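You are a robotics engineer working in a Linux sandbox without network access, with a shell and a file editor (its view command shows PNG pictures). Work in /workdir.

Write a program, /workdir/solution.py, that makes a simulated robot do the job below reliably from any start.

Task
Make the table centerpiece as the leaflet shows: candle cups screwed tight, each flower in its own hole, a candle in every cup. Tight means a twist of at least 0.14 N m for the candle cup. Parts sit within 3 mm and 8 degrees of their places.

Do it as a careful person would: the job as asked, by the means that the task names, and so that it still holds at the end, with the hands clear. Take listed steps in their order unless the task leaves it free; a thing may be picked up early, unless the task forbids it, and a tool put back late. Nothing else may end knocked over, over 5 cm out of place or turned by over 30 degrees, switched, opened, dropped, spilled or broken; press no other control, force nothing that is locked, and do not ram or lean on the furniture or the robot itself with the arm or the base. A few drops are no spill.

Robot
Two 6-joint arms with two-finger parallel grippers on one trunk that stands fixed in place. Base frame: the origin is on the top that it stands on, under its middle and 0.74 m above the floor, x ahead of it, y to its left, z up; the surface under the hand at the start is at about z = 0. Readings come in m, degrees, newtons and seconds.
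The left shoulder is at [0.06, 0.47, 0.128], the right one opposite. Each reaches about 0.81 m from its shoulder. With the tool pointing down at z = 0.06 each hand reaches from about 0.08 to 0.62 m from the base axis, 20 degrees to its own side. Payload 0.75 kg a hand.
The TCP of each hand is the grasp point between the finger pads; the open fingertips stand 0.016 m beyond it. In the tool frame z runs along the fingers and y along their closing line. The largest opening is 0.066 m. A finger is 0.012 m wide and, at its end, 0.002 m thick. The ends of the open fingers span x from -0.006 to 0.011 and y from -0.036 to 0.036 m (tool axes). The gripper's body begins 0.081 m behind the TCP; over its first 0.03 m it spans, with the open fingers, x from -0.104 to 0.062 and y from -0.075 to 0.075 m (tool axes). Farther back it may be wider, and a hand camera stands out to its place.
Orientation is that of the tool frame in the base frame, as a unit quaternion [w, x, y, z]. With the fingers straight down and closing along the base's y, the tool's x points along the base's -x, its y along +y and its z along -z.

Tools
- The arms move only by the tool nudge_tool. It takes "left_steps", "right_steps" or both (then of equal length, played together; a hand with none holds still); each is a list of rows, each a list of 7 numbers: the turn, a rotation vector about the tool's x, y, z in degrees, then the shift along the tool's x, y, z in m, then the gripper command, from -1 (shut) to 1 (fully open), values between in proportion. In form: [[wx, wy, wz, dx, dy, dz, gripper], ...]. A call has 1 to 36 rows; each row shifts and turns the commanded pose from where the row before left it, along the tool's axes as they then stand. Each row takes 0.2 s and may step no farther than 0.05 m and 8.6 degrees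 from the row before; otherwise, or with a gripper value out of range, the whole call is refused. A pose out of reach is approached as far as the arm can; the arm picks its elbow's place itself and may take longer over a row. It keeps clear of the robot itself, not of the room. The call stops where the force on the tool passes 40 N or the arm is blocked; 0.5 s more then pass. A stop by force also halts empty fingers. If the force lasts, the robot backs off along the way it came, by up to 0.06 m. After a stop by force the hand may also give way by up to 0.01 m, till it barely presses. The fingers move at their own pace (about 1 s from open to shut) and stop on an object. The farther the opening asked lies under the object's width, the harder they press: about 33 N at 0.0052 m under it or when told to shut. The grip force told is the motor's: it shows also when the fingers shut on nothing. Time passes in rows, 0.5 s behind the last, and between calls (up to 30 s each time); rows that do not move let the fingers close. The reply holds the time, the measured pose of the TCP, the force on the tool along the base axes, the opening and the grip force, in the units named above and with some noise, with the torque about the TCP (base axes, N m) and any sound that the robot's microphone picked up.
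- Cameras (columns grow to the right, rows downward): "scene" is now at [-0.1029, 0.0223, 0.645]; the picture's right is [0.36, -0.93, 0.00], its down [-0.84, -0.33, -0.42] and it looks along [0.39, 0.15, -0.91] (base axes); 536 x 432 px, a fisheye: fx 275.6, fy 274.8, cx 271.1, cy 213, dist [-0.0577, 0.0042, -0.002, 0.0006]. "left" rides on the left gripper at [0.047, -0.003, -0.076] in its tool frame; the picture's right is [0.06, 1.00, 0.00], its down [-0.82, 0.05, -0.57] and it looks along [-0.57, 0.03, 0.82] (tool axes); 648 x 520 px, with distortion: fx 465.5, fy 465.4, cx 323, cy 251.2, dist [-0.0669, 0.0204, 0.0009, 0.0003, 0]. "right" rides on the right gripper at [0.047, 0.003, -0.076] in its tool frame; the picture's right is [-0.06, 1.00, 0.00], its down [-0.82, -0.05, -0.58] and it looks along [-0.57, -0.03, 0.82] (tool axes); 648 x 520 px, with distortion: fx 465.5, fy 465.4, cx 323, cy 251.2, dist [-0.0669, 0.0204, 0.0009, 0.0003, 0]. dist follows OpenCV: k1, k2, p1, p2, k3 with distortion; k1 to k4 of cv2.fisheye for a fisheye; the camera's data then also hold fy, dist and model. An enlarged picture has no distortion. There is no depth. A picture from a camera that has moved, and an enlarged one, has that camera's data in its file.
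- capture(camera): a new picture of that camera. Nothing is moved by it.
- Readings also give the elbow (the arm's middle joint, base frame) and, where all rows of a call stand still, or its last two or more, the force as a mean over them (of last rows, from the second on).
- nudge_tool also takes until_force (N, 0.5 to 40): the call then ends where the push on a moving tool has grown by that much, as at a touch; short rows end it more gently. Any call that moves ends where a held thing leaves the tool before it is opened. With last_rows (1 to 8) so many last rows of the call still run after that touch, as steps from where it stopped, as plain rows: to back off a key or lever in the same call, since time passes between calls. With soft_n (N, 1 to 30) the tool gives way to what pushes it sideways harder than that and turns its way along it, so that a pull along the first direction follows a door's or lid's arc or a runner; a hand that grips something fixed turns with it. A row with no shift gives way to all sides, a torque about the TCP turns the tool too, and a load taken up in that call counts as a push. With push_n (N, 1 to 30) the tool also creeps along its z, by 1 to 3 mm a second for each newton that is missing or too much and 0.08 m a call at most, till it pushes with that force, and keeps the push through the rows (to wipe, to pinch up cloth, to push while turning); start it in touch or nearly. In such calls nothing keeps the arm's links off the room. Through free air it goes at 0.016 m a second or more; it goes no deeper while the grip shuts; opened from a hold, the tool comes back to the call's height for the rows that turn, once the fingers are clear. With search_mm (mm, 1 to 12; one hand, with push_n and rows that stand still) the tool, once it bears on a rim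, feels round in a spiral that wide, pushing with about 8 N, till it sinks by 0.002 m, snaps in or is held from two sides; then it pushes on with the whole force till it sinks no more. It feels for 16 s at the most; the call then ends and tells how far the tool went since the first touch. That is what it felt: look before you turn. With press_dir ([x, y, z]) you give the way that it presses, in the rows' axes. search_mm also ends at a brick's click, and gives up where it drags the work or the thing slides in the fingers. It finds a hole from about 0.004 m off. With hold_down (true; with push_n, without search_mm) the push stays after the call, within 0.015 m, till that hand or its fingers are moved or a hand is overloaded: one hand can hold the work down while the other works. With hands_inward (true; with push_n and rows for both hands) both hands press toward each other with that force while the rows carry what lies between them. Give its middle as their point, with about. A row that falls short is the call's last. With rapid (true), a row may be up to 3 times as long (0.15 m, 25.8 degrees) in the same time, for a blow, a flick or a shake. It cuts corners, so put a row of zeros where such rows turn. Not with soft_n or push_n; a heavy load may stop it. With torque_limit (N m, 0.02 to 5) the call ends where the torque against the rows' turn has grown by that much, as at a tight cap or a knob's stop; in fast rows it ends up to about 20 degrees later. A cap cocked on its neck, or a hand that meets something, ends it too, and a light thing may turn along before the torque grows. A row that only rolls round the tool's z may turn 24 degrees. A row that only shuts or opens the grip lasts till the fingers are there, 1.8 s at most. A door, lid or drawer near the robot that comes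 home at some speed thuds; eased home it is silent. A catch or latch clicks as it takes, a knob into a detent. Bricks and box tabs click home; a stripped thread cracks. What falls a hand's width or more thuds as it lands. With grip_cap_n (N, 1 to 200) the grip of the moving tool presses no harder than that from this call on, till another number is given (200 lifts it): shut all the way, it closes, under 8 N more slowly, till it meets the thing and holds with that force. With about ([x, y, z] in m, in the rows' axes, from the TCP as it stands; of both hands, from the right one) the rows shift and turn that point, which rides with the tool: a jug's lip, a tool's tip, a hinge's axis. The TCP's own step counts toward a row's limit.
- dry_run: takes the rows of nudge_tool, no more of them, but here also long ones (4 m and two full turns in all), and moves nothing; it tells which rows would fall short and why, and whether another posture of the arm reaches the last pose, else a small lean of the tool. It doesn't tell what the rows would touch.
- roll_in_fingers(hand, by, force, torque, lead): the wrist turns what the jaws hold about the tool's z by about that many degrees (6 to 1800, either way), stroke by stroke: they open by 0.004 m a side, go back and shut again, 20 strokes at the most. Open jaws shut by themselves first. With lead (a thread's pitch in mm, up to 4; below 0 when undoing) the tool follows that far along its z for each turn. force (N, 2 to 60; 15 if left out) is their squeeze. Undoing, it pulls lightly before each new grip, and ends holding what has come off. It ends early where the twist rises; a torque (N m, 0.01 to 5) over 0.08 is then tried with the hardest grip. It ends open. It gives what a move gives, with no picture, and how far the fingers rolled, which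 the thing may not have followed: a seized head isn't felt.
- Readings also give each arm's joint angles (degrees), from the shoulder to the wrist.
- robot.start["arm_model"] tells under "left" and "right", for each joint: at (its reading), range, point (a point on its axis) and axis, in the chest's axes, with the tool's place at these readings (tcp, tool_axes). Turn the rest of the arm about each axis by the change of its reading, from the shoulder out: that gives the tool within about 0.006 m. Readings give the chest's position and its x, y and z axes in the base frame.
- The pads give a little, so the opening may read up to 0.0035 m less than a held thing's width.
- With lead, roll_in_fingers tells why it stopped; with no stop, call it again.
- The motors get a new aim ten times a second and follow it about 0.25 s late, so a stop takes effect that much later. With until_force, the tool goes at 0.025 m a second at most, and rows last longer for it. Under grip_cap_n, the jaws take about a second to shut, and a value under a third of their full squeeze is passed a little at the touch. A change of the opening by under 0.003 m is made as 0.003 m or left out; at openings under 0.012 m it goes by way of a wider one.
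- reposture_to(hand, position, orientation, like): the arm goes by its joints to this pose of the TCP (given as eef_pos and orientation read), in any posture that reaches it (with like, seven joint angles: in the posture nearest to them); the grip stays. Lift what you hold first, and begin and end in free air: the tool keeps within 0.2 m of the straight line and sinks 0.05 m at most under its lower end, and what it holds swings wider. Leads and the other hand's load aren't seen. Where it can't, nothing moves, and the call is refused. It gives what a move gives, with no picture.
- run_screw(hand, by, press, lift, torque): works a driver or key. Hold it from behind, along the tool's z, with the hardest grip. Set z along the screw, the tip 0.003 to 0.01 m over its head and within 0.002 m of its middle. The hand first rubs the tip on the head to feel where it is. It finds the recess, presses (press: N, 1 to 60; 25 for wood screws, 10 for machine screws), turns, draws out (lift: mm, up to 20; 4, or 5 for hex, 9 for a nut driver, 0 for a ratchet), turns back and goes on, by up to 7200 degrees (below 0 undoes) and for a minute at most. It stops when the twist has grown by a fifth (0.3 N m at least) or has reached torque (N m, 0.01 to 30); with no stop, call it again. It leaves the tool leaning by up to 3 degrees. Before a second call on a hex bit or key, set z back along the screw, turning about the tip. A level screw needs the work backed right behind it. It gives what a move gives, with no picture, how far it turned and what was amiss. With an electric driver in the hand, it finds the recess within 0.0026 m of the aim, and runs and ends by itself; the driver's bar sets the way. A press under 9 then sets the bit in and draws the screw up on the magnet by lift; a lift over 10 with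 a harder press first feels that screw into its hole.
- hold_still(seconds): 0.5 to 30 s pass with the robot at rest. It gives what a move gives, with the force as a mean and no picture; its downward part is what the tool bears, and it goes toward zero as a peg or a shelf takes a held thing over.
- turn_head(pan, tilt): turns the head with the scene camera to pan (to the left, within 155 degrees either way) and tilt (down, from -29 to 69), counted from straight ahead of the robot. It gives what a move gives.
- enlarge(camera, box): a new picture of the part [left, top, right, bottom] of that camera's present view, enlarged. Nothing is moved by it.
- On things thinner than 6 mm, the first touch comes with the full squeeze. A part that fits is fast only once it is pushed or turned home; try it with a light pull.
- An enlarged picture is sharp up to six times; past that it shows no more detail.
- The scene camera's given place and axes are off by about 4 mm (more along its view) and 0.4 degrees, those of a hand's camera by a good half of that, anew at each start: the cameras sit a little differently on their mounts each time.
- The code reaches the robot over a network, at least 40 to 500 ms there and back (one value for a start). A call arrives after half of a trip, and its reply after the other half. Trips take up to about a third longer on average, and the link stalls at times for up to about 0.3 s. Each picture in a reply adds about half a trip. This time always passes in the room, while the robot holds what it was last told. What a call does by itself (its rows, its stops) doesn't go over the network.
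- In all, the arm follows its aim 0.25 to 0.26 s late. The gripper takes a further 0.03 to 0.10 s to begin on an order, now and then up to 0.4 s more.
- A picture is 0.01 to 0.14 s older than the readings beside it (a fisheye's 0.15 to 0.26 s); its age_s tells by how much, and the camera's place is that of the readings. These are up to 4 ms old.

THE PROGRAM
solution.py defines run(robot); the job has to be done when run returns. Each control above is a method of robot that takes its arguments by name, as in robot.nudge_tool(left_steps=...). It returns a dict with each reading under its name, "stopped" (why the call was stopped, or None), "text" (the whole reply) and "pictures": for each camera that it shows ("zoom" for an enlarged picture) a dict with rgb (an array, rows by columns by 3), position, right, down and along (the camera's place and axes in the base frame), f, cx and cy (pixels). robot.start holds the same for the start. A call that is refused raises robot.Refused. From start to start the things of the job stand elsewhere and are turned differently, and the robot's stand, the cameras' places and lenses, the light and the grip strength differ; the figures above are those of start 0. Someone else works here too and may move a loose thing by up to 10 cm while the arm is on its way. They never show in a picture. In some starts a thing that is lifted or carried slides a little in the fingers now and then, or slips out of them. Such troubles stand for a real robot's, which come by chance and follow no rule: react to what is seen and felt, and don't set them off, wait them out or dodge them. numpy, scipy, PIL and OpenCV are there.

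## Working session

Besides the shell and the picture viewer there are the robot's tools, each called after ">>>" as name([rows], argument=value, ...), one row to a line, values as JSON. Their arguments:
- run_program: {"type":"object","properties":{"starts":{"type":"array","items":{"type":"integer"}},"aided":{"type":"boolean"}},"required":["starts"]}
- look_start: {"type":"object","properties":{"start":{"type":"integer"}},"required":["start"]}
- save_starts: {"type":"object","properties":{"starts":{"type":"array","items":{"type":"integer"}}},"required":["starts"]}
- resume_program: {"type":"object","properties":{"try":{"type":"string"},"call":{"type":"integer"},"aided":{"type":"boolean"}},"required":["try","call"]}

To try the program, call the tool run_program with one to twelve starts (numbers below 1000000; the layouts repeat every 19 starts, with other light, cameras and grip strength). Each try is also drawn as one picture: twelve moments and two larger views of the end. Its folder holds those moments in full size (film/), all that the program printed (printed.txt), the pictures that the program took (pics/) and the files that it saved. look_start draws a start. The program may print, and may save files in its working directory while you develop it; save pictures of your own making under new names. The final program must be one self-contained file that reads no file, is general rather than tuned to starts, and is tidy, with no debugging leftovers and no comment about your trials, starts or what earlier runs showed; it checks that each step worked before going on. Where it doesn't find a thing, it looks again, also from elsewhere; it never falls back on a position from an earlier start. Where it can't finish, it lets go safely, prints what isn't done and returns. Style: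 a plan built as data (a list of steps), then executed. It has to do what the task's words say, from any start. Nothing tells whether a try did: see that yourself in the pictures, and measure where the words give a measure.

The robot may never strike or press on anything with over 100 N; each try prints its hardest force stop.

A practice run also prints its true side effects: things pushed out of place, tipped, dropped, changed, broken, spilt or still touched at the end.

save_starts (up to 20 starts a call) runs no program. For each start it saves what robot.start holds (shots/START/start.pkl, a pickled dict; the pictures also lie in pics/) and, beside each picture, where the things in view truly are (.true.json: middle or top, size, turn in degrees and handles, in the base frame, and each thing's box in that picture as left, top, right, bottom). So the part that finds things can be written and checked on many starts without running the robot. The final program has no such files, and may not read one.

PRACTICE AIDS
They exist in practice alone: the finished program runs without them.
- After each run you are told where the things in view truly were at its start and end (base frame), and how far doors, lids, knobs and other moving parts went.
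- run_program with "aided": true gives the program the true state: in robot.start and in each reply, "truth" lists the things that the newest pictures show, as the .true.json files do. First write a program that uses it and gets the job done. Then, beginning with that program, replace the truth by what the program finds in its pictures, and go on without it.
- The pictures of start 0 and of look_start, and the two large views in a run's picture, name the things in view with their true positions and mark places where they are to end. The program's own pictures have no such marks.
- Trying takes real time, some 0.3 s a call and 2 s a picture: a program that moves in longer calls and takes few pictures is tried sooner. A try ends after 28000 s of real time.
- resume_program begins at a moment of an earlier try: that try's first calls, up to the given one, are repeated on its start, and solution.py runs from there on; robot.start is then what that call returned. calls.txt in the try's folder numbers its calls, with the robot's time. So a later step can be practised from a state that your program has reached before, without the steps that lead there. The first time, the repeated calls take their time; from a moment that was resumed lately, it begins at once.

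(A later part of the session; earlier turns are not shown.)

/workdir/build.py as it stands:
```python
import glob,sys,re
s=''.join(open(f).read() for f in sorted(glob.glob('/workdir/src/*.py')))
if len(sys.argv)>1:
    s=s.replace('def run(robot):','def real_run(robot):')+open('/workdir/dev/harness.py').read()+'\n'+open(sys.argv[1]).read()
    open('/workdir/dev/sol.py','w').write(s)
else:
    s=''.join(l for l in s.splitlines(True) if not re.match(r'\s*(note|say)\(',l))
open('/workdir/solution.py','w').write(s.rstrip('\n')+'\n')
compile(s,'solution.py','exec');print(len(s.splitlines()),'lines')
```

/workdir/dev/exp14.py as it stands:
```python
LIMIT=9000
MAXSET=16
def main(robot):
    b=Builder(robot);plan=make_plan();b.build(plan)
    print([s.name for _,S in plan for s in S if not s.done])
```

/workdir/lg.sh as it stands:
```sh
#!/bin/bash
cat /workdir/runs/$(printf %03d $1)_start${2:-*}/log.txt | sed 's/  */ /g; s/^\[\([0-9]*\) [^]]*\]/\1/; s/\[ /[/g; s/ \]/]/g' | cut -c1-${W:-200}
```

```bash
cd /workdir; cat src/85_fitting.py
```

```text
# ---------------------------------------------------------------- fitting the parts

TIGHT = 0.27  # N m as read; the wrist's own friction is part of it
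RELAY_COST = 3.0
TIGHT_SPOT = 5.0  # a pick that adds more cost than this is better not tried as the part lies


@dataclass(eq=False)
class Seat:
    """Where a part belongs: its lower end in the planter's axes, and how high above that it begins to enter."""
    shape: Shape
    name: str
    place: np.ndarray
    depth: float
    base: "Seat" = None  # the seat that has to be filled first
    part: Thing = None
    tried: bool = False  # whether a part has been brought here since the last look
    done: bool = False


def stroke_lengths(q, ok):
    """For each of the SPINS: through how many of them the hand can turn on clockwise from there."""
    onward = ok & np.roll(ok, 1) & (np.abs(q - np.roll(q, 1, 0)).max(1) < 45 * DEG)
    return np.cumprod([np.roll(onward, step) for step in range(len(ok) - 1)], 0).sum(0)


class Fitter(Handler):
    """Brings parts to their seats."""

    def seat_pose(self, seat, height=0):
        return self.room.planter.pose @ shift(seat.place + UP * height)

    def way_to_seat(self, arm, hold, width, seat):
        """The best way to seat a part held like that: its cost (infinite if there is none), spin and stroke."""
        poses = self.seat_pose(seat) @ SPINS @ invert(hold)
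        heights = (0, seat.depth + 0.015, APPROACH + 0.005)
        q, ok, strain = reachable(arm, *(raised(poses, height) for height in (-0.004, *heights)))
        costs, strokes = np.full(len(SPINS), np.inf), np.zeros(len(SPINS))
        if ok.any():
            gap = np.min([self.clearance(arm, arm.solve(raised(poses[ok], height))[0], width + 0.01, without=[seat.part], alone=True)
                          for height in heights], 0)
            costs[ok] = np.where(gap > 0, 1.5 * strain[ok] + 2 * np.clip(1 - gap / 0.007, 0, 1) ** 2, np.inf)
        if seat.shape is CUP:
            strokes = stroke_lengths(q, np.isfinite(costs) & (strain < 0.7))
            costs = np.where(strokes > 2, costs + 4 / np.sqrt(strokes + 0.01), np.inf)
        else:
            costs += 0.03 * np.abs(q[:, 5])
        costs += 0.6 * np.maximum(np.cos(q[:, 2] - arm.crook), 0)  # a folded arm is steadier
        best = np.argmin(costs)
        return costs[best], SPINS[best], strokes[best] * 2 * np.pi / len(SPINS)

    def costs_to_seat(self, seat):
        """For each arm and grip: what it costs from there to get the part seated."""
        shape = seat.shape
        seating = np.array([grip in shape.seating_grips for grip in shape.grips])
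        costs = np.array([[self.way_to_seat(arm, grip.hold, grip.width, seat)[0] + 0.01 * abs(grip.angle)
                           if fits else np.inf for grip, fits in zip(shape.grips, seating)] for arm in self.arms])
        if shape is CUP:
            costs = np.where(seating, np.minimum(costs, costs.min() + RELAY_COST), costs)
        for _ in range(3):
            costs = np.minimum(costs, (pass_costs(shape) * (1 + 2 * (shape is CUP)) + costs[::-1, None]).min(-1))
        return costs

    def best_way(self, thing, onward):
        """The cheapest way to pick the part up and get it seated: cost, arm, grip, the tool's pose and its opening."""
        ways = [(cost + min(onward[number, index], 9), arm, thing.shape.grips[index], pose, opening)
                for number, arm in enumerate(self.arms) for cost, index, pose, opening in self.ways_to_take(arm, thing)]
        return min(ways, key=lambda way: way[0] + self.chance.uniform(0, self.whim),
                   default=(20, self.nearest_arm(thing), None, None, None))

    def times_sought(self, thing):
        return sum(length(thing.middle - place) < 0.02 for place in self.sought)

    def fetch(self, seat):
        """Picks up the part that is easiest to bring to the seat; one that lies on the planter goes first."""
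        shape = seat.shape
        self.map_table(shape)
        if not self.loose(shape):
            self.search(shape)
        elif min(map(self.times_sought, self.loose(shape))) % 4 == 3:
            with suppress(Setback):
                self.search(shape)
        onward = self.costs_to_seat(seat)
        ways = {thing: self.best_way(thing, onward) for thing in self.loose(shape)}
        thing = min(ways, key=lambda thing: ways[thing][0] - 3 * thing.quality - 5 * self.lies_on_planter(thing)
                    + 2 * self.times_sought(thing))
        failures = self.times_sought(thing)
        self.sought.append(thing.middle)
        thing = self.study(thing, ways[thing][1])
        cost, arm, grip, pose, opening = self.best_way(thing, onward)
        if (cost > onward.min() + TIGHT_SPOT or failures % 3 == 2) and self.make_room(thing):
            return
        if grip is None:
            raise Setback("the " + shape.name + " cannot be reached")
        say("pick", shape.name, thing.middle, "tilt", round(np.arccos(thing.pose[2, 2]) / DEG), "q", round(thing.quality, 2), arm.side, grip.station, grip.angle, "cost", round(cost, 2), "open", opening, truth_error(self.last_picture, thing.shape, thing.pose))
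        self.pick_up(arm, thing, grip, pose, opening)
        if shape in FLOWERS and self.lies_on_planter(thing) and thing.pose[2, 2] < 0.9:
            self.put_down(arm)
        else:
            self.measure(arm)

    def advance(self, seat):
        """Does the next thing that brings a part nearer to the seat; gives whether it has been put in."""
        arm = next((arm for arm in self.arms if arm.held), None)
        if arm is None:
            return self.fetch(seat)
        shape = seat.shape
        if arm.held.shape is not shape:
            return self.put_down(arm)
        passes = np.array([hands_apart(arm.hold, arm.opening, grip).min() for grip in shape.grips])
        if shape.can_seat(arm.hold, 8) and np.isfinite(self.way_to_seat(arm, arm.hold, arm.opening, seat)[0]):
            if arm.hold_is_sure:
                return self.put_in(arm, seat)
            self.offer(arm, shape.grips[np.argmin(passes + self.chance.uniform(0, 0.3, len(passes)))])
            return False
        passes += self.costs_to_seat(seat)[1 - self.arms.index(arm)] + self.chance.uniform(0, self.whim, len(passes))
        if np.isinf(passes.min()) or shape is CUP and shape.can_seat(arm.hold, 8):
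            self.put_down(arm)
        else:
            self.hand_over(arm, shape.grips[np.argmin(passes)])
        return False

    def hover(self, arm, seat, place):
        """Brings the hand over the seat and finds the planter from there; place is the tool in the seat's axes."""
        self.park(self.other(arm))
        self.go(arm, arm.solve(self.seat_pose(seat, APPROACH) @ place)[0])
        before = self.room.planter.pose
        if not self.follow_planter(self.picture(arm)):
            say("NO MOSS")
            self.park(arm)
            self.track_planter()
            self.go(arm, arm.solve(self.seat_pose(seat, APPROACH) @ place)[0])
        moved = length(carry(self.room.planter.pose, seat.place) - carry(before, seat.place))
        say("planter moved %.1f" % (moved * 1e3))
        if moved > 0.008:
            raise Setback("the planter has been moved")

    def enter(self, arm, seat, place):
        """Brings the part's lower end into the mouth of its seat, feeling round a little if it meets the rim."""
        tip = arm.hold[:3, 3]
        for attempt in range(4):
            aside = shift([*self.chance.normal(0, 0.8 * MM * (attempt > 0), 2), 0])
            above = self.seat_pose(seat, seat.depth + 0.005) @ aside @ place
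            self.slide(arm, raised(above, 0.003), 0.008)
            self.settle(arm, above, tip, 0.7 * MM, 2.5 * MM)
            track = [self.height_in(arm, seat, True)]
            for down in MM * np.array([3, 6, 9, 12]):
                self.settle(arm, raised(above, -down), tip, 0.7 * MM, 1.5 * MM, tries=1)
                track.append(self.height_in(arm, seat, True))
            say("enter", (aside[:2, 3] * 1e3).round(1), *(np.array(track) * 1e3).round(1), arm.force)
            if seat.shape in FLOWERS and self.drift(arm) > 1.5 * MM:
                return False
            if self.height_in(arm, seat) < seat.depth - 0.003:
                return True
        return False

    def put_in(self, arm, seat):
        """Lowers the held part into its seat and lets go; gives False if it has shifted in the fingers on the way."""
        _, spin, stroke = self.way_to_seat(arm, arm.hold, arm.opening, seat)
        self.hover(arm, seat, spin @ invert(arm.hold))
        self.check_hold(arm)
        if not arm.hold_is_sure:
            return False
        place, seat.tried = spin @ invert(arm.hold), True
        if not self.enter(arm, seat, place):
            self.lift(arm, 0.04)
            arm.hold_is_sure, seat.tried = False, arm.opening < 0.003
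            raise Setback("the " + seat.shape.name + " did not go in")
        if seat.shape is CUP:
            self.twist(arm, seat, place, stroke, 0.002)
        else:
            self.slide(arm, self.seat_pose(seat, -0.002) @ place, 0.003)
        say("down", (self.height_in(arm, seat, True) * 1e3).round(1), arm.force, arm.opening)
        self.let_go(arm, 0.01)
        self.lift(arm)
        return True

    def height_in(self, arm, seat, full=False):
        return carry(invert(self.seat_pose(seat)) @ arm.pose, arm.hold[:3, 3])[slice(None) if full else 2]

    def twist(self, arm, seat, place, stroke, height):
        """Turns the held cup clockwise by one stroke at most; gives how far it went and whether it is tight."""
        def turn_to(start, end, step, **options):
            angles = np.linspace(start, end, int((end - start) / step) + 2)[1:]
            self.trace(arm, self.seat_pose(seat, height) @ turn(2, -angles) @ place, **options)

        def turned(near):
            now = invert(self.seat_pose(seat)) @ arm.pose @ invert(place) @ turn(2, near)
            return near - np.arctan2(now[1, 0], now[0, 0])

        def resistance():
            return -arm.torque @ arm.pose[:3, 2]

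        angle = short_steps = 0
        while angle < stroke - DEG and resistance() < TIGHT:
            short_steps = 3 if resistance() > 0.11 else max(short_steps - 1, 0)
            goal = min(angle + (3 if short_steps else 90) * DEG, stroke)
            try:
                turn_to(angle, goal, 6 * DEG, **({} if short_steps else {"torque_limit": 0.11}))
                angle = goal
            except Setback:
                angle, short_steps = max(turned(goal), angle + 2 * DEG), 5
            say("twist", "%.0f" % (angle / DEG), "tz %.2f" % resistance(), (self.height_in(arm, seat, True) * 1e3).round(1), arm.opening, self.peek(arm, seat) if resistance() > TIGHT else "")
            if arm.opening < 0.025:
                raise Setback("the fingers slid off the candle cup")
        return angle, resistance() >= TIGHT

    def tighten(self, seat):
        """Turns a cup that stands on its stud, stroke by stroke, until it is tight."""
        ways = [(*self.way_to_seat(arm, grip.hold, grip.width, seat), arm, grip) for arm in self.arms for grip in CUP.seating_grips]
        cost, spin, stroke, arm, grip = min(ways, key=lambda way: way[0] + 0.01 * abs(way[4].angle) + self.chance.uniform(0, self.whim))
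        if np.isinf(cost):
            raise Setback("the candle cup cannot be reached")
        say("tighten", arm.side, grip.angle, round(stroke / DEG))
        place, height = spin @ invert(grip.hold), 0.002
        self.set_grip(arm, grip.width + LEEWAY)
        self.hover(arm, seat, place)
        self.slide(arm, self.seat_pose(seat, 0.025) @ place)
        self.settle(arm, self.seat_pose(seat, 0.025) @ place, carry(grip.hold, UP * grip.station), MM, 4 * MM, tries=4)
        self.slide(arm, self.seat_pose(seat, height) @ place, 0.006)
        for _ in range(int(1800 * DEG / stroke) + 1):
            seat.part.pose = self.seat_pose(seat, height) @ spin
            self.line_up(arm, seat.part.pose @ invert(grip.hold), carry(grip.hold, UP * grip.station))
            self.shut_on(arm, seat.part, grip)
            angle, tight = self.twist(arm, seat, place, stroke, height - MM)
            self.let_go(arm)
            seat.part.pose = self.seat_pose(seat)
            if tight:
                return self.lift(arm)
            self.trace(arm, self.seat_pose(seat, height) @ turn(2, -np.linspace(angle, 0, int(angle / (8 * DEG)) + 2)) @ place)
        self.lift(arm)
        raise Setback("the candle cup does not get tight")

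    def sits(self, seat, pictures, slack):
        """The part in the seat as the pictures show it, and whether it sits at most that much too high."""
        shape, home = seat.shape, self.seat_pose(seat)
        floor = home[2, 3] + (0.04 if shape in FLOWERS else 0.002 if shape is CUP else seat.depth)
        part = Thing(shape, *fit_part(shape, home, pictures, (2 * MM, 2 * MM, 6 * MM), (0.03, 0.03, 0.1), floor=floor))
        off = part.middle - carry(home, shape.middle)
        note("fit", pose=part.pose, shape=shape.name, pics=[p.n for p in pictures])
        say("sits", seat.name, len(pictures), "q %.2f" % part.quality, (off * 1e3).round(1), truth_error(pictures[-1], shape, part.pose) if pictures else "")
        return part, part.quality > (0.35 if shape in FLOWERS else 0.5) and length(off[:2]) < 0.005 and off[2] < slack

    def inspect(self, seat, slack=0.0022):
        """Looks from two sides whether a part sits in the seat, and enters it in the map if so."""
        room, middle = self.room, carry(self.seat_pose(seat), seat.shape.middle)
        for arm in self.arms:
            if arm.held:
                self.park(arm)
        room.things = [thing for thing in room.things if thing is not seat.part
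                       and (thing.seat or thing.holder or length(thing.middle - middle) > 0.025)]
        expected, seat.part = Thing(seat.shape, self.seat_pose(seat)), None
        room.things.append(expected)
        for _ in range(2):
            pictures = self.look_at(middle, 2, leans=(30, 45), half=0.1)
            for picture in pictures:
                self.follow_planter(picture)
            part, sits = self.sits(seat, pictures, slack)
            if sits:
                expected.pose, expected.seat, seat.part = part.pose, seat, expected
                break
        seat.tried = False
        return seat.part is not None
```

```bash
cd /workdir; python3 build.py dev/exp14.py
```

```text
2244 lines
```

>>> run_program(starts=[29,119,145,26,152,40,41,42,44,46,47,49], aided=true)

```text
start 29: the program ran to its end; ended at 2029 s after 1213 calls; force stops 0; side effects: none; picture: runs/042_start29/film.png
truly, at the start (base frame, m): moss planter middle [0.301, 0.058, 0.028], turned 4.0 degrees; rose pick middle [0.451, 0.565, 0.013], turned 104.0 degrees; marigold pick middle [0.189, -0.12, 0.019], turned -144.0 degrees; hydrangea pick middle [0.133, 0.271, 0.02], turned -131.0 degrees; marigold pick middle [0.231, 0.217, 0.019], turned 95.0 degrees; rose pick middle [0.213, -0.416, 0.013], turned 48.0 degrees; rose pick middle [0.302, 0.563, 0.013], turned -55.0 degrees; hydrangea pick middle [0.314, -0.11, 0.02], turned 95.0 degrees; marigold pick middle [0.556, 0.253, 0.019], turned -71.0 degrees; hydrangea pick middle [0.512, -0.406, 0.02], turned -97.0 degrees; rose pick middle [0.074, -0.126, 0.013], turned 166.0 degrees; taper candle middle [0.425, 0.428, 0.071], turned -89.0 degrees; taper candle middle [0.425, 0.368,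 0.071], turned -89.0 degrees; taper candle middle [0.426, 0.308, 0.071], turned -89.0 degrees; candle cup middle [0.42, -0.152, 0.02], turned -36.0 degrees; candle cup middle [0.494, -0.312, 0.02], turned -107.0 degrees
truly, at the end (base frame, m): moss planter middle [0.301, 0.059, 0.028], turned 4.0 degrees; rose pick middle [0.169, -0.001, 0.056], turned 3.0 degrees; marigold pick middle [0.229, 0.104, 0.055], turned 80.0 degrees; hydrangea pick middle [0.372, 0.014, 0.059], turned -25.0 degrees; marigold pick middle [0.365, 0.113, 0.055], turned -180.0 degrees; rose pick middle [0.162, 0.099, 0.056], turned -170.0 degrees; rose pick middle [0.441, 0.019, 0.056], turned -35.0 degrees; hydrangea pick middle [0.237, 0.004, 0.059], turned -176.0 degrees; marigold pick middle [0.305, 0.009, 0.055], turned -41.0 degrees; hydrangea pick middle [0.297, 0.109, 0.059], turned -149.0 degrees; rose pick middle [0.433, 0.119, 0.056], turned -137.0 degrees; taper candle middle [0.402, 0.067, 0.126], turned -145.0 degrees; taper candle middle [0.199, 0.051, 0.126], turned -147.0 degrees; taper candle middle [0.301, 0.059, 0.126], turned -114.0 degrees; candle cup middle [0.403, 0.066, 0.066], turned 30.0 degrees; candle cup middle [0.301, 0.059, 0.066], turned -16.0 degrees
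[]

start 119: the program ran to its end; ended at 2356 s after 1424 calls; force stops 0; side effects: none; picture: runs/042_start119/film.png
truly, at the start (base frame, m): moss planter middle [0.353, 0.031, 0.028], turned -89.0 degrees; rose pick middle [0.524, 0.277, 0.013], turned -147.0 degrees; marigold pick middle [0.208, -0.12, 0.019], turned 159.0 degrees; hydrangea pick middle [0.497, 0.148, 0.02], turned 86.0 degrees; marigold pick middle [0.352, 0.281, 0.018], turned 15.0 degrees; rose pick middle [0.223, -0.223, 0.013], turned -13.0 degrees; rose pick middle [0.15, 0.069, 0.013], turned -7.0 degrees; hydrangea pick middle [0.559, -0.208, 0.02], turned -111.0 degrees; marigold pick middle [0.347, 0.5, 0.019], turned -47.0 degrees; hydrangea pick middle [0.549, -0.315, 0.02], turned 24.0 degrees; rose pick middle [0.454, -0.218, 0.013], turned -166.0 degrees; taper candle middle [0.41, 0.408, 0.071], turned -90.0 degrees; taper candle middle [0.41, 0.348, 0.071], turned -90.0 degrees; taper candle middle [0.411, 0.288, 0.071], turned -90.0 degrees; candle cup middle [0.123, -0.329, 0.02], turned -6.0 degrees; candle cup middle [0.139, -0.201, 0.02], turned -3.0 degrees
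truly, at the end (base frame, m): moss planter middle [0.352, 0.032, 0.028], turned -89.0 degrees; rose pick middle [0.299, 0.167, 0.056], turned -35.0 degrees; marigold pick middle [0.403, -0.034, 0.055], turned -148.0 degrees; hydrangea pick middle [0.303, -0.037, 0.059], turned -46.0 degrees; marigold pick middle [0.4, 0.101, 0.055], turned 175.0 degrees; rose pick middle [0.305, -0.105, 0.056], turned -152.0 degrees; rose pick middle [0.405, -0.103, 0.056], turned -39.0 degrees; hydrangea pick middle [0.402, 0.033, 0.059], turned -120.0 degrees; marigold pick middle [0.302, 0.031, 0.055], turned 113.0 degrees; hydrangea pick middle [0.3, 0.099, 0.059], turned -147.0 degrees; rose pick middle [0.399, 0.169, 0.056], turned -147.0 degrees; taper candle middle [0.351, 0.032, 0.126], turned -134.0 degrees; taper candle middle [0.349, 0.135, 0.126], turned -135.0 degrees; taper candle middle [0.354, -0.07, 0.126], turned -163.0 degrees; candle cup middle [0.354, -0.07, 0.066], turned 120.0 degrees; candle cup middle [0.349, 0.134, 0.066], turned 103.0 degrees
[]

start 145: the program ran to its end; ended at 2427 s after 1325 calls; force stops 0; side effects: none; picture: runs/042_start145/film.png
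truly, at the start (base frame, m): moss planter middle [0.346, -0.011, 0.028], turned -93.0 degrees; rose pick middle [0.519, 0.073, 0.013], turned -83.0 degrees; marigold pick middle [0.409, -0.285, 0.019], turned -172.0 degrees; hydrangea pick middle [0.303, 0.467, 0.02], turned -21.0 degrees; marigold pick middle [0.51, -0.016, 0.019], turned -48.0 degrees; rose pick middle [0.497, -0.208, 0.013], turned 47.0 degrees; rose pick middle [0.537, 0.365, 0.013], turned -170.0 degrees; hydrangea pick middle [0.439, -0.37, 0.02], turned 89.0 degrees; marigold pick middle [0.538, 0.226, 0.019], turned -175.0 degrees; hydrangea pick middle [0.255, -0.483, 0.02], turned -49.0 degrees; rose pick middle [0.103, -0.098, 0.013], turned -89.0 degrees; taper candle middle [0.446, 0.331, 0.071], turned -105.0 degrees; taper candle middle [0.43, 0.273, 0.071], turned -105.0 degrees; taper candle middle [0.414, 0.215, 0.071], turned -105.0 degrees; candle cup middle [0.415, -0.529, 0.02], turned -19.0 degrees; candle cup middle [0.151, -0.342, 0.02], turned 73.0 degrees
truly, at the end (base frame, m): moss planter middle [0.346, -0.011, 0.028], turned -93.0 degrees; rose pick middle [0.29, -0.144, 0.056], turned 59.0 degrees; marigold pick middle [0.297, -0.008, 0.055], turned 72.0 degrees; hydrangea pick middle [0.396, -0.013, 0.059], turned -63.0 degrees; marigold pick middle [0.399, 0.055, 0.055], turned 73.0 degrees; rose pick middle [0.403, 0.122, 0.056], turned -145.0 degrees; rose pick middle [0.389, -0.149, 0.056], turned -35.0 degrees; hydrangea pick middle [0.3, 0.059, 0.059], turned -139.0 degrees; marigold pick middle [0.393, -0.081, 0.055], turned -149.0 degrees; hydrangea pick middle [0.293, -0.076, 0.059], turned -146.0 degrees; rose pick middle [0.303, 0.128, 0.056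], turned -140.0 degrees; taper candle middle [0.352, 0.091, 0.126], turned 124.0 degrees; taper candle middle [0.342, -0.112, 0.126], turned -91.0 degrees; taper candle middle [0.346, -0.011, 0.126], turned 147.0 degrees; candle cup middle [0.346, -0.011, 0.066], turned -151.0 degrees; candle cup middle [0.341, -0.113, 0.066], turned 103.0 degrees
[]

start 26: the program ran to its end; ended at 2075 s after 1267 calls; force stops 0; side effects: none; picture: runs/042_start26/film.png
truly, at the start (base frame, m): moss planter middle [0.348, -0.028, 0.028], turned -2.0 degrees; rose pick middle [0.296, 0.518, 0.013], turned -168.0 degrees; marigold pick middle [0.461, -0.231, 0.019], turned -85.0 degrees; hydrangea pick middle [0.408, 0.109, 0.02], turned -100.0 degrees; marigold pick middle [0.266, 0.17, 0.019], turned 40.0 degrees; rose pick middle [0.077, -0.079, 0.013], turned 107.0 degrees; rose pick middle [0.144, 0.19, 0.013], turned 82.0 degrees; hydrangea pick middle [0.195, -0.189, 0.019], turned 61.0 degrees; marigold pick middle [0.521, 0.281, 0.019], turned 20.0 degrees; hydrangea pick middle [0.139, -0.303, 0.02], turned 142.0 degrees; rose pick middle [0.334, -0.487, 0.034], turned 131.0 degrees; taper candle middle [0.447, 0.408, 0.071], turned -93.0 degrees; taper candle middle [0.445, 0.348, 0.071], turned -93.0 degrees; taper candle middle [0.442, 0.288, 0.071], turned -93.0 degrees; candle cup middle [0.42, -0.365, 0.02], turned -164.0 degrees; candle cup middle [0.582, -0.379, 0.02], turned 172.0 degrees
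truly, at the end (base frame, m): moss planter middle [0.348, -0.028, 0.028], turned -2.0 degrees; rose pick middle [0.21, -0.073, 0.056], turned -5.0 degrees; marigold pick middle [0.282, 0.024, 0.055], turned -152.0 degrees; hydrangea pick middle [0.414, -0.08, 0.059], turned -45.0 degrees; marigold pick middle [0.346, -0.078, 0.055], turned -21.0 degrees; rose pick middle [0.214, 0.027, 0.056], turned -47.0 degrees; rose pick middle [0.482, -0.083, 0.056], turned 29.0 degrees; hydrangea pick middle [0.278, -0.076, 0.059], turned 164.0 degrees; marigold pick middle [0.418, 0.02, 0.055], turned -47.0 degrees; hydrangea pick middle [0.35, 0.022, 0.059], turned -153.0 degrees; rose pick middle [0.486, 0.017, 0.056], turned 46.0 degrees; taper candle middle [0.45, -0.032, 0.126], turned -65.0 degrees; taper candle middle [0.348, -0.028, 0.126], turned 133.0 degrees; taper candle middle [0.246, -0.024, 0.126], turned -123.0 degrees; candle cup middle [0.348, -0.028, 0.066], turned 11.0 degrees; candle cup middle [0.45, -0.032, 0.066], turned -83.0 degrees
[]

start 152: the program ran to its end; ended at 2332 s after 1345 calls; force stops 0; side effects: none; picture: runs/042_start152/film.png
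truly, at the start (base frame, m): moss planter middle [0.36, 0.07, 0.028], turned -90.0 degrees; rose pick middle [0.259, 0.552, 0.013], turned 18.0 degrees; marigold pick middle [0.18, 0.093, 0.019], turned -137.0 degrees; hydrangea pick middle [0.507, 0.253, 0.02], turned -84.0 degrees; marigold pick middle [0.177, 0.293, 0.019], turned 0.0 degrees; rose pick middle [0.277, -0.432, 0.013], turned 161.0 degrees; rose pick middle [0.225, 0.194, 0.013], turned 53.0 degrees; hydrangea pick middle [0.395, -0.262, 0.02], turned 179.0 degrees; marigold pick middle [0.515, 0.433, 0.019], turned 124.0 degrees; hydrangea pick middle [0.428, -0.399, 0.02], turned 13.0 degrees; rose pick middle [0.182, -0.385, 0.013], turned 8.0 degrees; taper candle middle [0.421, 0.412, 0.071], turned -98.0 degrees; taper candle middle [0.413, 0.353, 0.071], turned -98.0 degrees; taper candle middle [0.405, 0.293, 0.071], turned -98.0 degrees; candle cup middle [0.495, -0.282, 0.02], turned 92.0 degrees; candle cup middle [0.123, -0.085, 0.02], turned 176.0 degrees
truly, at the end (base frame, m): moss planter middle [0.361, 0.068, 0.028], turned -90.0 degrees; rose pick middle [0.311, 0.203, 0.056], turned 62.0 degrees; marigold pick middle [0.411, -0.001, 0.055], turned 110.0 degrees; hydrangea pick middle [0.311, -0.001, 0.059], turned -30.0 degrees; marigold pick middle [0.311, 0.068, 0.055], turned -48.0 degrees; rose pick middle [0.411, 0.203, 0.056], turned -122.0 degrees; rose pick middle [0.41, -0.069, 0.056], turned -43.0 degrees; hydrangea pick middle [0.411, 0.067, 0.059], turned -75.0 degrees; marigold pick middle [0.411, 0.135, 0.055], turned -116.0 degrees; hydrangea pick middle [0.311, 0.135, 0.059], turned -132.0 degrees; rose pick middle [0.311, -0.069, 0.056], turned -119.0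 degrees; taper candle middle [0.361, -0.034, 0.126], turned -60.0 degrees; taper candle middle [0.361, 0.068, 0.126], turned -133.0 degrees; taper candle middle [0.362, 0.17, 0.126], turned -120.0 degrees; candle cup middle [0.361, -0.034, 0.066], turned -88.0 degrees; candle cup middle [0.361, 0.17, 0.066], turned 12.0 degrees
[]

start 40: the program ran to its end; ended at 2619 s after 1346 calls; force stops 0; side effects: none; picture: runs/042_start40/film.png
truly, at the start (base frame, m): moss planter middle [0.36, -0.03, 0.028], turned -90.0 degrees; rose pick middle [0.227, 0.1, 0.013], turned 157.0 degrees; marigold pick middle [0.203, -0.169, 0.019], turned 41.0 degrees; hydrangea pick middle [0.222, -0.029, 0.02], turned 38.0 degrees; marigold pick middle [0.483, -0.101, 0.019], turned -73.0 degrees; rose pick middle [0.544, -0.253, 0.013], turned 158.0 degrees; rose pick middle [0.066, 0.167, 0.013], turned 16.0 degrees; hydrangea pick middle [0.386, -0.501, 0.02], turned -116.0 degrees; marigold pick middle [0.309, 0.455, 0.019], turned -30.0 degrees; hydrangea pick middle [0.179, -0.28, 0.02], turned -21.0 degrees; rose pick middle [0.198, -0.488, 0.013], turned 10.0 degrees; taper candle middle [0.49, 0.359, 0.071], turned -100.0 degrees; taper candle middle [0.48, 0.3, 0.071], turned -100.0 degrees; taper candle middle [0.47, 0.24, 0.071], turned -100.0 degrees; candle cup middle [0.41, -0.252, 0.02], turned -90.0 degrees; candle cup middle [0.525, -0.354, 0.02], turned 30.0 degrees
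truly, at the end (base frame, m): moss planter middle [0.361, -0.029, 0.028], turned -90.0 degrees; rose pick middle [0.41, 0.107, 0.056], turned -168.0 degrees; marigold pick middle [0.411, 0.039, 0.055], turned -137.0 degrees; hydrangea pick middle [0.411, -0.029, 0.059], turned -45.0 degrees; marigold pick middle [0.311, -0.03, 0.055], turned -136.0 degrees; rose pick middle [0.31, 0.106, 0.056], turned -159.0 degrees; rose pick middle [0.412, -0.165, 0.056], turned -41.0 degrees; hydrangea pick middle [0.311, 0.038, 0.059], turned -148.0 degrees; marigold pick middle [0.411, -0.097, 0.055], turned -45.0 degrees; hydrangea pick middle [0.311, -0.097, 0.059], turned 122.0 degrees; rose pick middle [0.312, -0.166, 0.056], turned -178.0 degrees; taper candle middle [0.361, 0.072, 0.126], turned -152.0 degrees; taper candle middle [0.361, -0.029, 0.126], turned 90.0 degrees; taper candle middle [0.361, -0.132, 0.126], turned -179.0 degrees; candle cup middle [0.361, 0.073, 0.066], turned -69.0 degrees; candle cup middle [0.361, -0.131, 0.066], turned -149.0 degrees
[]

start 41: the program ran to its end; ended at 1876 s after 1216 calls; force stops 0; side effects: none; picture: runs/042_start41/film.png
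truly, at the start (base frame, m): moss planter middle [0.368, 0.131, 0.028], turned 82.0 degrees; rose pick middle [0.157, 0.284, 0.013], turned -18.0 degrees; marigold pick middle [0.128, -0.042, 0.019], turned -164.0 degrees; hydrangea pick middle [0.562, 0.462, 0.02], turned -28.0 degrees; marigold pick middle [0.049, 0.262, 0.019], turned 161.0 degrees; rose pick middle [0.19, 0.047, 0.013], turned -57.0 degrees; rose pick middle [0.197, 0.569, 0.03], turned -11.0 degrees; hydrangea pick middle [0.092, -0.142, 0.02], turned -111.0 degrees; marigold pick middle [0.45, 0.383, 0.019], turned 122.0 degrees; hydrangea pick middle [0.342, -0.354, 0.02], turned -115.0 degrees; rose pick middle [0.081, -0.29, 0.013], turned -31.0 degrees; taper candle middle [0.353, 0.507, 0.071], turned -84.0 degrees; taper candle middle [0.359, 0.448, 0.071], turned -84.0 degrees; taper candle middle [0.366, 0.388, 0.071], turned -84.0 degrees; candle cup middle [0.178, 0.143, 0.02], turned 68.0 degrees; candle cup middle [0.363, -0.189, 0.02], turned -99.0 degrees
truly, at the end (base frame, m): moss planter middle [0.367, 0.132, 0.028], turned 82.0 degrees; rose pick middle [0.435, 0.26, 0.056], turned 80.0 degrees; marigold pick middle [0.416, 0.125, 0.055], turned -114.0 degrees; hydrangea pick middle [0.406, 0.057, 0.059], turned -50.0 degrees; marigold pick middle [0.308, 0.071, 0.055], turned -127.0 degrees; rose pick middle [0.398, -0.01, 0.056], turned -34.0 degrees; rose pick middle [0.336, 0.273, 0.056], turned 4.0 degrees; hydrangea pick middle [0.317, 0.139, 0.059], turned 60.0 degrees; marigold pick middle [0.327, 0.207, 0.055], turned -144.0 degrees; hydrangea pick middle [0.426, 0.192, 0.059], turned -109.0 degrees; rose pick middle [0.298, 0.004, 0.056], turned 116.0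 degrees; taper candle middle [0.381, 0.233, 0.126], turned -126.0 degrees; taper candle middle [0.367, 0.132, 0.126], turned -128.0 degrees; taper candle middle [0.352, 0.031, 0.126], turned -130.0 degrees; candle cup middle [0.381, 0.233, 0.066], turned -104.0 degrees; candle cup middle [0.353, 0.031, 0.066], turned -46.0 degrees
[]

start 42: the program ran to its end; ended at 2623 s after 1281 calls; force stops 0; side effects: none; picture: runs/042_start42/film.png
truly, at the start (base frame, m): moss planter middle [0.41, -0.033, 0.028], turned 93.0 degrees; rose pick middle [0.151, 0.247, 0.013], turned -101.0 degrees; marigold pick middle [0.395, -0.372, 0.019], turned 166.0 degrees; hydrangea pick middle [0.119, 0.16, 0.02], turned -72.0 degrees; marigold pick middle [0.223, 0.065, 0.019], turned -71.0 degrees; rose pick middle [0.174, -0.322, 0.013], turned 171.0 degrees; rose pick middle [0.349, 0.451, 0.013], turned 67.0 degrees; hydrangea pick middle [0.17, -0.13, 0.02], turned -50.0 degrees; marigold pick middle [0.253, 0.445, 0.019], turned -171.0 degrees; hydrangea pick middle [0.525, -0.31, 0.02], turned 122.0 degrees; rose pick middle [0.484, -0.516, 0.013], turned 32.0 degrees; taper candle middle [0.406, 0.308, 0.071], turned -89.0 degrees; taper candle middle [0.408, 0.248, 0.071], turned -89.0 degrees; taper candle middle [0.409, 0.188, 0.071], turned -89.0 degrees; candle cup middle [0.203, -0.01, 0.02], turned 164.0 degrees; candle cup middle [0.435, -0.272, 0.02], turned 114.0 degrees
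truly, at the end (base frame, m): moss planter middle [0.409, -0.034, 0.028], turned 93.0 degrees; rose pick middle [0.452, 0.104, 0.056], turned 10.0 degrees; marigold pick middle [0.356, 0.031, 0.055], turned -162.0 degrees; hydrangea pick middle [0.462, -0.099, 0.059], turned -42.0 degrees; marigold pick middle [0.459, -0.032, 0.055], turned -73.0 degrees; rose pick middle [0.366, -0.173, 0.056], turned 156.0 degrees; rose pick middle [0.466, -0.167, 0.056], turned -56.0 degrees; hydrangea pick middle [0.455, 0.036, 0.059], turned -135.0 degrees; marigold pick middle [0.363, -0.105, 0.055], turned 99.0 degrees; hydrangea pick middle [0.359, -0.037, 0.059], turned 59.0 degrees; rose pick middle [0.352, 0.099, 0.056], turned -158.0 degrees; taper candle middle [0.404, 0.068, 0.126], turned -101.0 degrees; taper candle middle [0.409, -0.034, 0.126], turned -166.0 degrees; taper candle middle [0.414, -0.136, 0.126], turned -179.0 degrees; candle cup middle [0.404, 0.068, 0.066], turned -24.0 degrees; candle cup middle [0.414, -0.136, 0.066], turned -100.0 degrees
[]

start 44: the program ran to its end; ended at 1979 s after 1264 calls; force stops 0; side effects: none; picture: runs/042_start44/film.png
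truly, at the start (base frame, m): moss planter middle [0.367, 0.068, 0.028], turned -91.0 degrees; rose pick middle [0.496, 0.317, 0.013], turned 27.0 degrees; marigold pick middle [0.388, -0.362, 0.019], turned -43.0 degrees; hydrangea pick middle [0.223, 0.124, 0.02], turned 68.0 degrees; marigold pick middle [0.593, 0.439, 0.019], turned -29.0 degrees; rose pick middle [0.197, -0.206, 0.013], turned -134.0 degrees; rose pick middle [0.194, 0.381, 0.013], turned 8.0 degrees; hydrangea pick middle [0.267, -0.24, 0.044], turned 150.0 degrees; marigold pick middle [0.122, 0.147, 0.019], turned -37.0 degrees; hydrangea pick middle [0.134, -0.335, 0.02], turned 32.0 degrees; rose pick middle [0.182, -0.037, 0.013], turned -31.0 degrees; taper candle middle [0.427, 0.468, 0.071], turned -90.0 degrees; taper candle middle [0.427, 0.408, 0.071], turned -90.0 degrees; taper candle middle [0.427, 0.348, 0.071], turned -90.0 degrees; candle cup middle [0.419, -0.17, 0.02], turned 3.0 degrees; candle cup middle [0.562, -0.23, 0.02], turned -53.0 degrees
truly, at the end (base frame, m): moss planter middle [0.367, 0.068, 0.028], turned -91.0 degrees; rose pick middle [0.42, 0.203, 0.056], turned 90.0 degrees; marigold pick middle [0.418, 0.135, 0.055], turned 103.0 degrees; hydrangea pick middle [0.417, 0.067, 0.059], turned -137.0 degrees; marigold pick middle [0.317, 0.07, 0.055], turned -51.0 degrees; rose pick middle [0.314, -0.066, 0.056], turned 17.0 degrees; rose pick middle [0.32, 0.205, 0.056], turned 79.0 degrees; hydrangea pick middle [0.315, 0.001, 0.059], turned 164.0 degrees; marigold pick middle [0.415, -0.001, 0.055], turned -34.0 degrees; hydrangea pick middle [0.318, 0.137, 0.059], turned 31.0 degrees; rose pick middle [0.414, -0.069, 0.056], turned 105.0 degrees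; taper candle middle [0.369, 0.171, 0.126], turned -136.0 degrees; taper candle middle [0.366, 0.068, 0.126], turned -121.0 degrees; taper candle middle [0.364, -0.034, 0.126], turned 133.0 degrees; candle cup middle [0.369, 0.17, 0.066], turned -4.0 degrees; candle cup middle [0.367, 0.068, 0.066], turned -8.0 degrees
[]

start 46: the program ran to its end; ended at 2260 s after 1308 calls; force stops 0; side effects: none; picture: runs/042_start46/film.png
truly, at the start (base frame, m): moss planter middle [0.403, -0.016, 0.028], turned -103.0 degrees; rose pick middle [0.165, 0.122, 0.013], turned -72.0 degrees; marigold pick middle [0.201, -0.119, 0.019], turned -145.0 degrees; hydrangea pick middle [0.528, 0.333, 0.02], turned 31.0 degrees; marigold pick middle [0.362, 0.432, 0.019], turned -92.0 degrees; rose pick middle [0.183, -0.024, 0.013], turned -76.0 degrees; rose pick middle [0.272, 0.437, 0.013], turned 159.0 degrees; hydrangea pick middle [0.269, -0.539, 0.02], turned 86.0 degrees; marigold pick middle [0.151, 0.293, 0.019], turned -170.0 degrees; hydrangea pick middle [0.086, -0.316, 0.02], turned -172.0 degrees; rose pick middle [0.158, -0.218, 0.013], turned 160.0 degrees; taper candle middle [0.403, 0.349, 0.071], turned -84.0 degrees; taper candle middle [0.41, 0.289, 0.071], turned -84.0 degrees; taper candle middle [0.417, 0.23, 0.071], turned -84.0 degrees; candle cup middle [0.427, -0.282, 0.02], turned -75.0 degrees; candle cup middle [0.5, -0.414, 0.02], turned -13.0 degrees
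truly, at the end (base frame, m): moss planter middle [0.403, -0.016, 0.028], turned -103.0 degrees; rose pick middle [0.324, -0.137, 0.056], turned -48.0 degrees; marigold pick middle [0.467, 0.039, 0.055], turned -132.0 degrees; hydrangea pick middle [0.37, 0.062, 0.059], turned -16.0 degrees; marigold pick middle [0.355, -0.004, 0.055], turned 167.0 degrees; rose pick middle [0.483, 0.105, 0.056], turned -118.0 degrees; rose pick middle [0.386, 0.128, 0.056], turned 47.0 degrees; hydrangea pick middle [0.452, -0.027, 0.059], turned -118.0 degrees; marigold pick middle [0.436, -0.093, 0.055], turned -179.0 degrees; hydrangea pick middle [0.339, -0.071, 0.059], turned -167.0 degrees; rose pick middle [0.421, -0.159, 0.056], turned 154.0 degrees; taper candle middle [0.403, -0.016, 0.126], turned 33.0 degrees; taper candle middle [0.427, 0.083, 0.126], turned -105.0 degrees; taper candle middle [0.381, -0.115, 0.126], turned -178.0 degrees; candle cup middle [0.426, 0.084, 0.066], turned 128.0 degrees; candle cup middle [0.403, -0.016, 0.066], turned 98.0 degrees
[]

start 47: the program ran to its end; ended at 2066 s after 1259 calls; force stops 0; side effects: none; picture: runs/042_start47/film.png
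truly, at the start (base frame, m): moss planter middle [0.18, 0.033, 0.028], turned -87.0 degrees; rose pick middle [0.459, 0.235, 0.013], turned 138.0 degrees; marigold pick middle [0.423, 0.061, 0.019], turned 122.0 degrees; hydrangea pick middle [0.482, 0.362, 0.02], turned 63.0 degrees; marigold pick middle [0.414, 0.148, 0.019], turned 147.0 degrees; rose pick middle [0.098, -0.309, 0.013], turned 179.0 degrees; rose pick middle [0.233, 0.513, 0.013], turned 176.0 degrees; hydrangea pick middle [0.37, -0.414, 0.02], turned 165.0 degrees; marigold pick middle [0.329, 0.112, 0.019], turned -105.0 degrees; hydrangea pick middle [0.445, -0.285, 0.02], turned 79.0 degrees; rose pick middle [0.116, -0.201, 0.013], turned 108.0 degrees; taper candle middle [0.367, 0.376, 0.071], turned -95.0 degrees; taper candle middle [0.362, 0.316, 0.071], turned -95.0 degrees; taper candle middle [0.357, 0.256, 0.071], turned -95.0 degrees; candle cup middle [0.343, -0.037, 0.02], turned 106.0 degrees; candle cup middle [0.488, -0.204, 0.02], turned 130.0 degrees
truly, at the end (base frame, m): moss planter middle [0.18, 0.033, 0.028], turned -87.0 degrees; rose pick middle [0.222, 0.172, 0.056], turned 121.0 degrees; marigold pick middle [0.13, 0.031, 0.055], turned -12.0 degrees; hydrangea pick middle [0.229, 0.036, 0.059], turned -51.0 degrees; marigold pick middle [0.226, 0.104, 0.055], turned -11.0 degrees; rose pick middle [0.139, -0.105, 0.056], turned 80.0 degrees; rose pick middle [0.122, 0.166, 0.056], turned 89.0 degrees; hydrangea pick middle [0.126, 0.098, 0.059], turned 172.0 degrees; marigold pick middle [0.234, -0.031, 0.055], turned 78.0 degrees; hydrangea pick middle [0.134, -0.038, 0.059], turned 153.0 degrees; rose pick middle [0.237, -0.1, 0.056], turned -161.0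 degrees; taper candle middle [0.174, 0.136, 0.126], turned -149.0 degrees; taper candle middle [0.18, 0.034, 0.126], turned -149.0 degrees; taper candle middle [0.186, -0.068, 0.126], turned 78.0 degrees; candle cup middle [0.174, 0.135, 0.066], turned -116.0 degrees; candle cup middle [0.186, -0.068, 0.066], turned -71.0 degrees
[]

start 49: the program ran to its end; ended at 2036 s after 1330 calls; force stops 0; side effects: none; picture: runs/042_start49/film.png
truly, at the start (base frame, m): moss planter middle [0.247, 0.117, 0.028], turned -176.0 degrees; rose pick middle [0.116, 0.345, 0.013], turned 102.0 degrees; marigold pick middle [0.293, -0.073, 0.019], turned 42.0 degrees; hydrangea pick middle [0.498, 0.13, 0.02], turned -60.0 degrees; marigold pick middle [0.285, 0.476, 0.029], turned 63.0 degrees; rose pick middle [0.456, -0.431, 0.013], turned -77.0 degrees; rose pick middle [0.444, 0.552, 0.013], turned -125.0 degrees; hydrangea pick middle [0.129, -0.108, 0.02], turned -52.0 degrees; marigold pick middle [0.52, 0.411, 0.019], turned 88.0 degrees; hydrangea pick middle [0.314, -0.475, 0.02], turned -158.0 degrees; rose pick middle [0.492, -0.031, 0.013], turned -98.0 degrees; taper candle middle [0.426, 0.445, 0.071], turned -82.0 degrees; taper candle middle [0.434, 0.385, 0.071], turned -82.0 degrees; taper candle middle [0.442, 0.326, 0.071], turned -82.0 degrees; candle cup middle [0.495, -0.148, 0.02], turned -133.0 degrees; candle cup middle [0.101, -0.267, 0.02], turned 16.0 degrees
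truly, at the end (base frame, m): moss planter middle [0.247, 0.118, 0.028], turned -176.0 degrees; rose pick middle [0.386, 0.078, 0.056], turned -85.0 degrees; marigold pick middle [0.318, 0.073, 0.055], turned 70.0 degrees; hydrangea pick middle [0.251, 0.069, 0.059], turned -25.0 degrees; marigold pick middle [0.183, 0.064, 0.055], turned -26.0 degrees; rose pick middle [0.114, 0.059, 0.056], turned -169.0 degrees; rose pick middle [0.108, 0.159, 0.056], turned 12.0 degrees; hydrangea pick middle [0.175, 0.164, 0.059], turned -161.0 degrees; marigold pick middle [0.244, 0.168, 0.055], turned -27.0 degrees; hydrangea pick middle [0.311, 0.173, 0.059], turned -161.0 degrees; rose pick middle [0.379, 0.177, 0.056], turned 18.0 degrees; taper candle middle [0.349, 0.125, 0.126], turned -120.0 degrees; taper candle middle [0.247, 0.118, 0.126], turned -131.0 degrees; taper candle middle [0.146, 0.111, 0.126], turned -131.0 degrees; candle cup middle [0.247, 0.118, 0.066], turned -53.0 degrees; candle cup middle [0.145, 0.111, 0.066], turned -3.0 degrees
[]
```

```bash
cd /workdir
for s in 29 119 145 26 152 40 41 42 44 46 47 49; do echo "== $s"; W=110 ./lg.sh 42 $s | grep "SETBACK\|STOPPED\|SOUND\|LOST\|push\|REFUSED\|put down" | grep -v "torque grew"; done
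```

```text
== 29
394 REFUSED reposture_to it found no way there; nothing moved
792 REFUSED reposture_to it found no way there; nothing moved
852 REFUSED reposture_to it found no way there; nothing moved
919 REFUSED reposture_to it found no way there; nothing moved
== 119
404 REFUSED reposture_to it found no way there; nothing moved
590 push [0.286 -0.301 -0.] [0.027 -0.002 -0.] right [0.21 -0.283 0.034] cost -0.34603822122511807
635 REFUSED reposture_to it found no way there; nothing moved
698 REFUSED reposture_to it found no way there; nothing moved
905 REFUSED reposture_to it found no way there; nothing moved
943 push [0.276 0.323 -0.] [-0.027 0.001 -0.] left [0.355 0.403 0.032] cost 2.2351138229758316
989 REFUSED reposture_to it found no way there; nothing moved
1026 push [0.266 0.322 -0.] [-0.027 -0.001 0.] left [0.339 0.408 0.032] cost 2.1374672788016307
1050 SETBACK the marigold cannot be reached
1063 SETBACK the marigold cannot be reached
1082 SETBACK the marigold cannot be reached
1095 SETBACK the marigold cannot be reached
1108 SETBACK the marigold cannot be reached
1121 SETBACK the marigold cannot be reached
1140 SETBACK the marigold cannot be reached
1198 REFUSED reposture_to it found no way there; nothing moved
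1200 REFUSED reposture_to it found no way there; nothing moved
1204 REFUSED reposture_to it found no way there; nothing moved
== 145
235 SETBACK the fingers did not get round the part
299 SETBACK the candle cup has been moved
428 REFUSED reposture_to it found no way there; nothing moved
493 REFUSED reposture_to it found no way there; nothing moved
550 SETBACK the rose did not go in
644 REFUSED reposture_to it found no way there; nothing moved
765 REFUSED reposture_to it found no way there; nothing moved
821 REFUSED reposture_to it found no way there; nothing moved
946 REFUSED reposture_to it found no way there; nothing moved
1009 REFUSED reposture_to it found no way there; nothing moved
1074 REFUSED reposture_to it found no way there; nothing moved
1239 STOPPED row 7 (left hand): the held thing left the tool
1239 SETBACK stopped in row 7 (left hand): the held thing left the tool; the commanded pose is now the measure
1240 LOST candle
== 26
332 SETBACK the fingers missed the candle cup
523 REFUSED reposture_to it found no way there; nothing moved
527 REFUSED reposture_to it found no way there; nothing moved
591 REFUSED reposture_to it found no way there; nothing moved
595 REFUSED reposture_to it found no way there; nothing moved
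679 REFUSED reposture_to it found no way there; nothing moved
803 REFUSED reposture_to it found no way there; nothing moved
861 REFUSED reposture_to it found no way there; nothing moved
865 REFUSED reposture_to it found no way there; nothing moved
921 REFUSED reposture_to it found no way there; nothing moved
978 REFUSED reposture_to it found no way there; nothing moved
1039 REFUSED reposture_to it found no way there; nothing moved
== 152
351 SETBACK the candle cup did not go in
457 REFUSED reposture_to it found no way there; nothing moved
516 REFUSED reposture_to it found no way there; nothing moved
517 REFUSED reposture_to it found no way there; nothing moved
518 REFUSED reposture_to it found no way there; nothing moved
519 REFUSED reposture_to it found no way there; nothing moved
646 push [0.191 -0.407 0.018] [0.027 0.039 0.] right [0.181 -0.372 0.021] cost 5.417533062730923
654 SETBACK the arm fell short of its aim
690 REFUSED reposture_to it found no way there; nothing moved
775 REFUSED reposture_to it found no way there; nothing moved
836 REFUSED reposture_to it found no way there; nothing moved
1101 REFUSED reposture_to it found no way there; nothing moved
== 40
578 REFUSED reposture_to it found no way there; nothing moved
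614 push [0.199 -0.506 0.018] [0.04 -0.009 0.] right [0.19 -0.464 0.02] cost 5.366973204037771
779 SETBACK the hydrangea has been moved
812 REFUSED reposture_to it found no way there; nothing moved
813 REFUSED reposture_to it found no way there; nothing moved
814 REFUSED reposture_to it found no way there; nothing moved
818 REFUSED reposture_to it found no way there; nothing moved
947 REFUSED reposture_to it found no way there; nothing moved
1005 REFUSED reposture_to it found no way there; nothing moved
1006 REFUSED reposture_to it found no way there; nothing moved
1239 SETBACK the candle did not go in
== 41
176 put down candle cup [0.206 -0.025 0.019] tilt 0
511 REFUSED reposture_to it found no way there; nothing moved
622 SETBACK the hydrangea has been moved
867 REFUSED reposture_to it found no way there; nothing moved
931 REFUSED reposture_to it found no way there; nothing moved
936 REFUSED reposture_to it found no way there; nothing moved
== 42
171 SETBACK the candle cup has been moved
506 SETBACK the rose did not go in
627 REFUSED reposture_to it found no way there; nothing moved
690 REFUSED reposture_to it found no way there; nothing moved
756 REFUSED reposture_to it found no way there; nothing moved
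893 REFUSED reposture_to it found no way there; nothing moved
994 push [0.32 -0.333 -0.] [-0.027 -0.001 -0.] right [0.397 -0.318 0.034] cost -0.14345935800960946
1038 REFUSED reposture_to it found no way there; nothing moved
== 44
78 put down candle cup [0.154 0.018 0.019] tilt 0
198 SETBACK the candle cup has been moved
331 STOPPED row 6 (right hand): the held thing left the tool
331 SETBACK stopped in row 6 (right hand): the held thing left the tool; the commanded pose is now the measure
332 LOST candle cup
582 SETBACK the rose is not where it seemed to be
798 REFUSED reposture_to it found no way there; nothing moved
802 REFUSED reposture_to it found no way there; nothing moved
980 REFUSED reposture_to it found no way there; nothing moved
1044 REFUSED reposture_to it found no way there; nothing moved
== 46
73 put down candle cup [0.27 0.002 0.019] tilt 0
103 SETBACK the fingers missed the candle cup
590 REFUSED reposture_to it found no way there; nothing moved
699 REFUSED reposture_to it found no way there; nothing moved
902 REFUSED reposture_to it found no way there; nothing moved
1021 SETBACK the marigold did not go in
== 47
71 SETBACK the candle cup is not where it seemed to be
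485 REFUSED reposture_to it found no way there; nothing moved
707 REFUSED reposture_to it found no way there; nothing moved
842 REFUSED reposture_to it found no way there; nothing moved
== 49
283 put down candle cup [0.326 -0.014 0.019] tilt 0
505 REFUSED reposture_to it found no way there; nothing moved
628 push [0.138 0.348 0.019] [0.011 -0.039 0.] left [0.095 0.346 0.021] cost 4.075262354027784
762 REFUSED reposture_to it found no way there; nothing moved
825 REFUSED reposture_to it found no way there; nothing moved
967 SETBACK the marigold did not go in
1032 REFUSED reposture_to it found no way there; nothing moved
1095 REFUSED reposture_to it found no way there; nothing moved
1115 REFUSED reposture_to it found no way there; nothing moved
```

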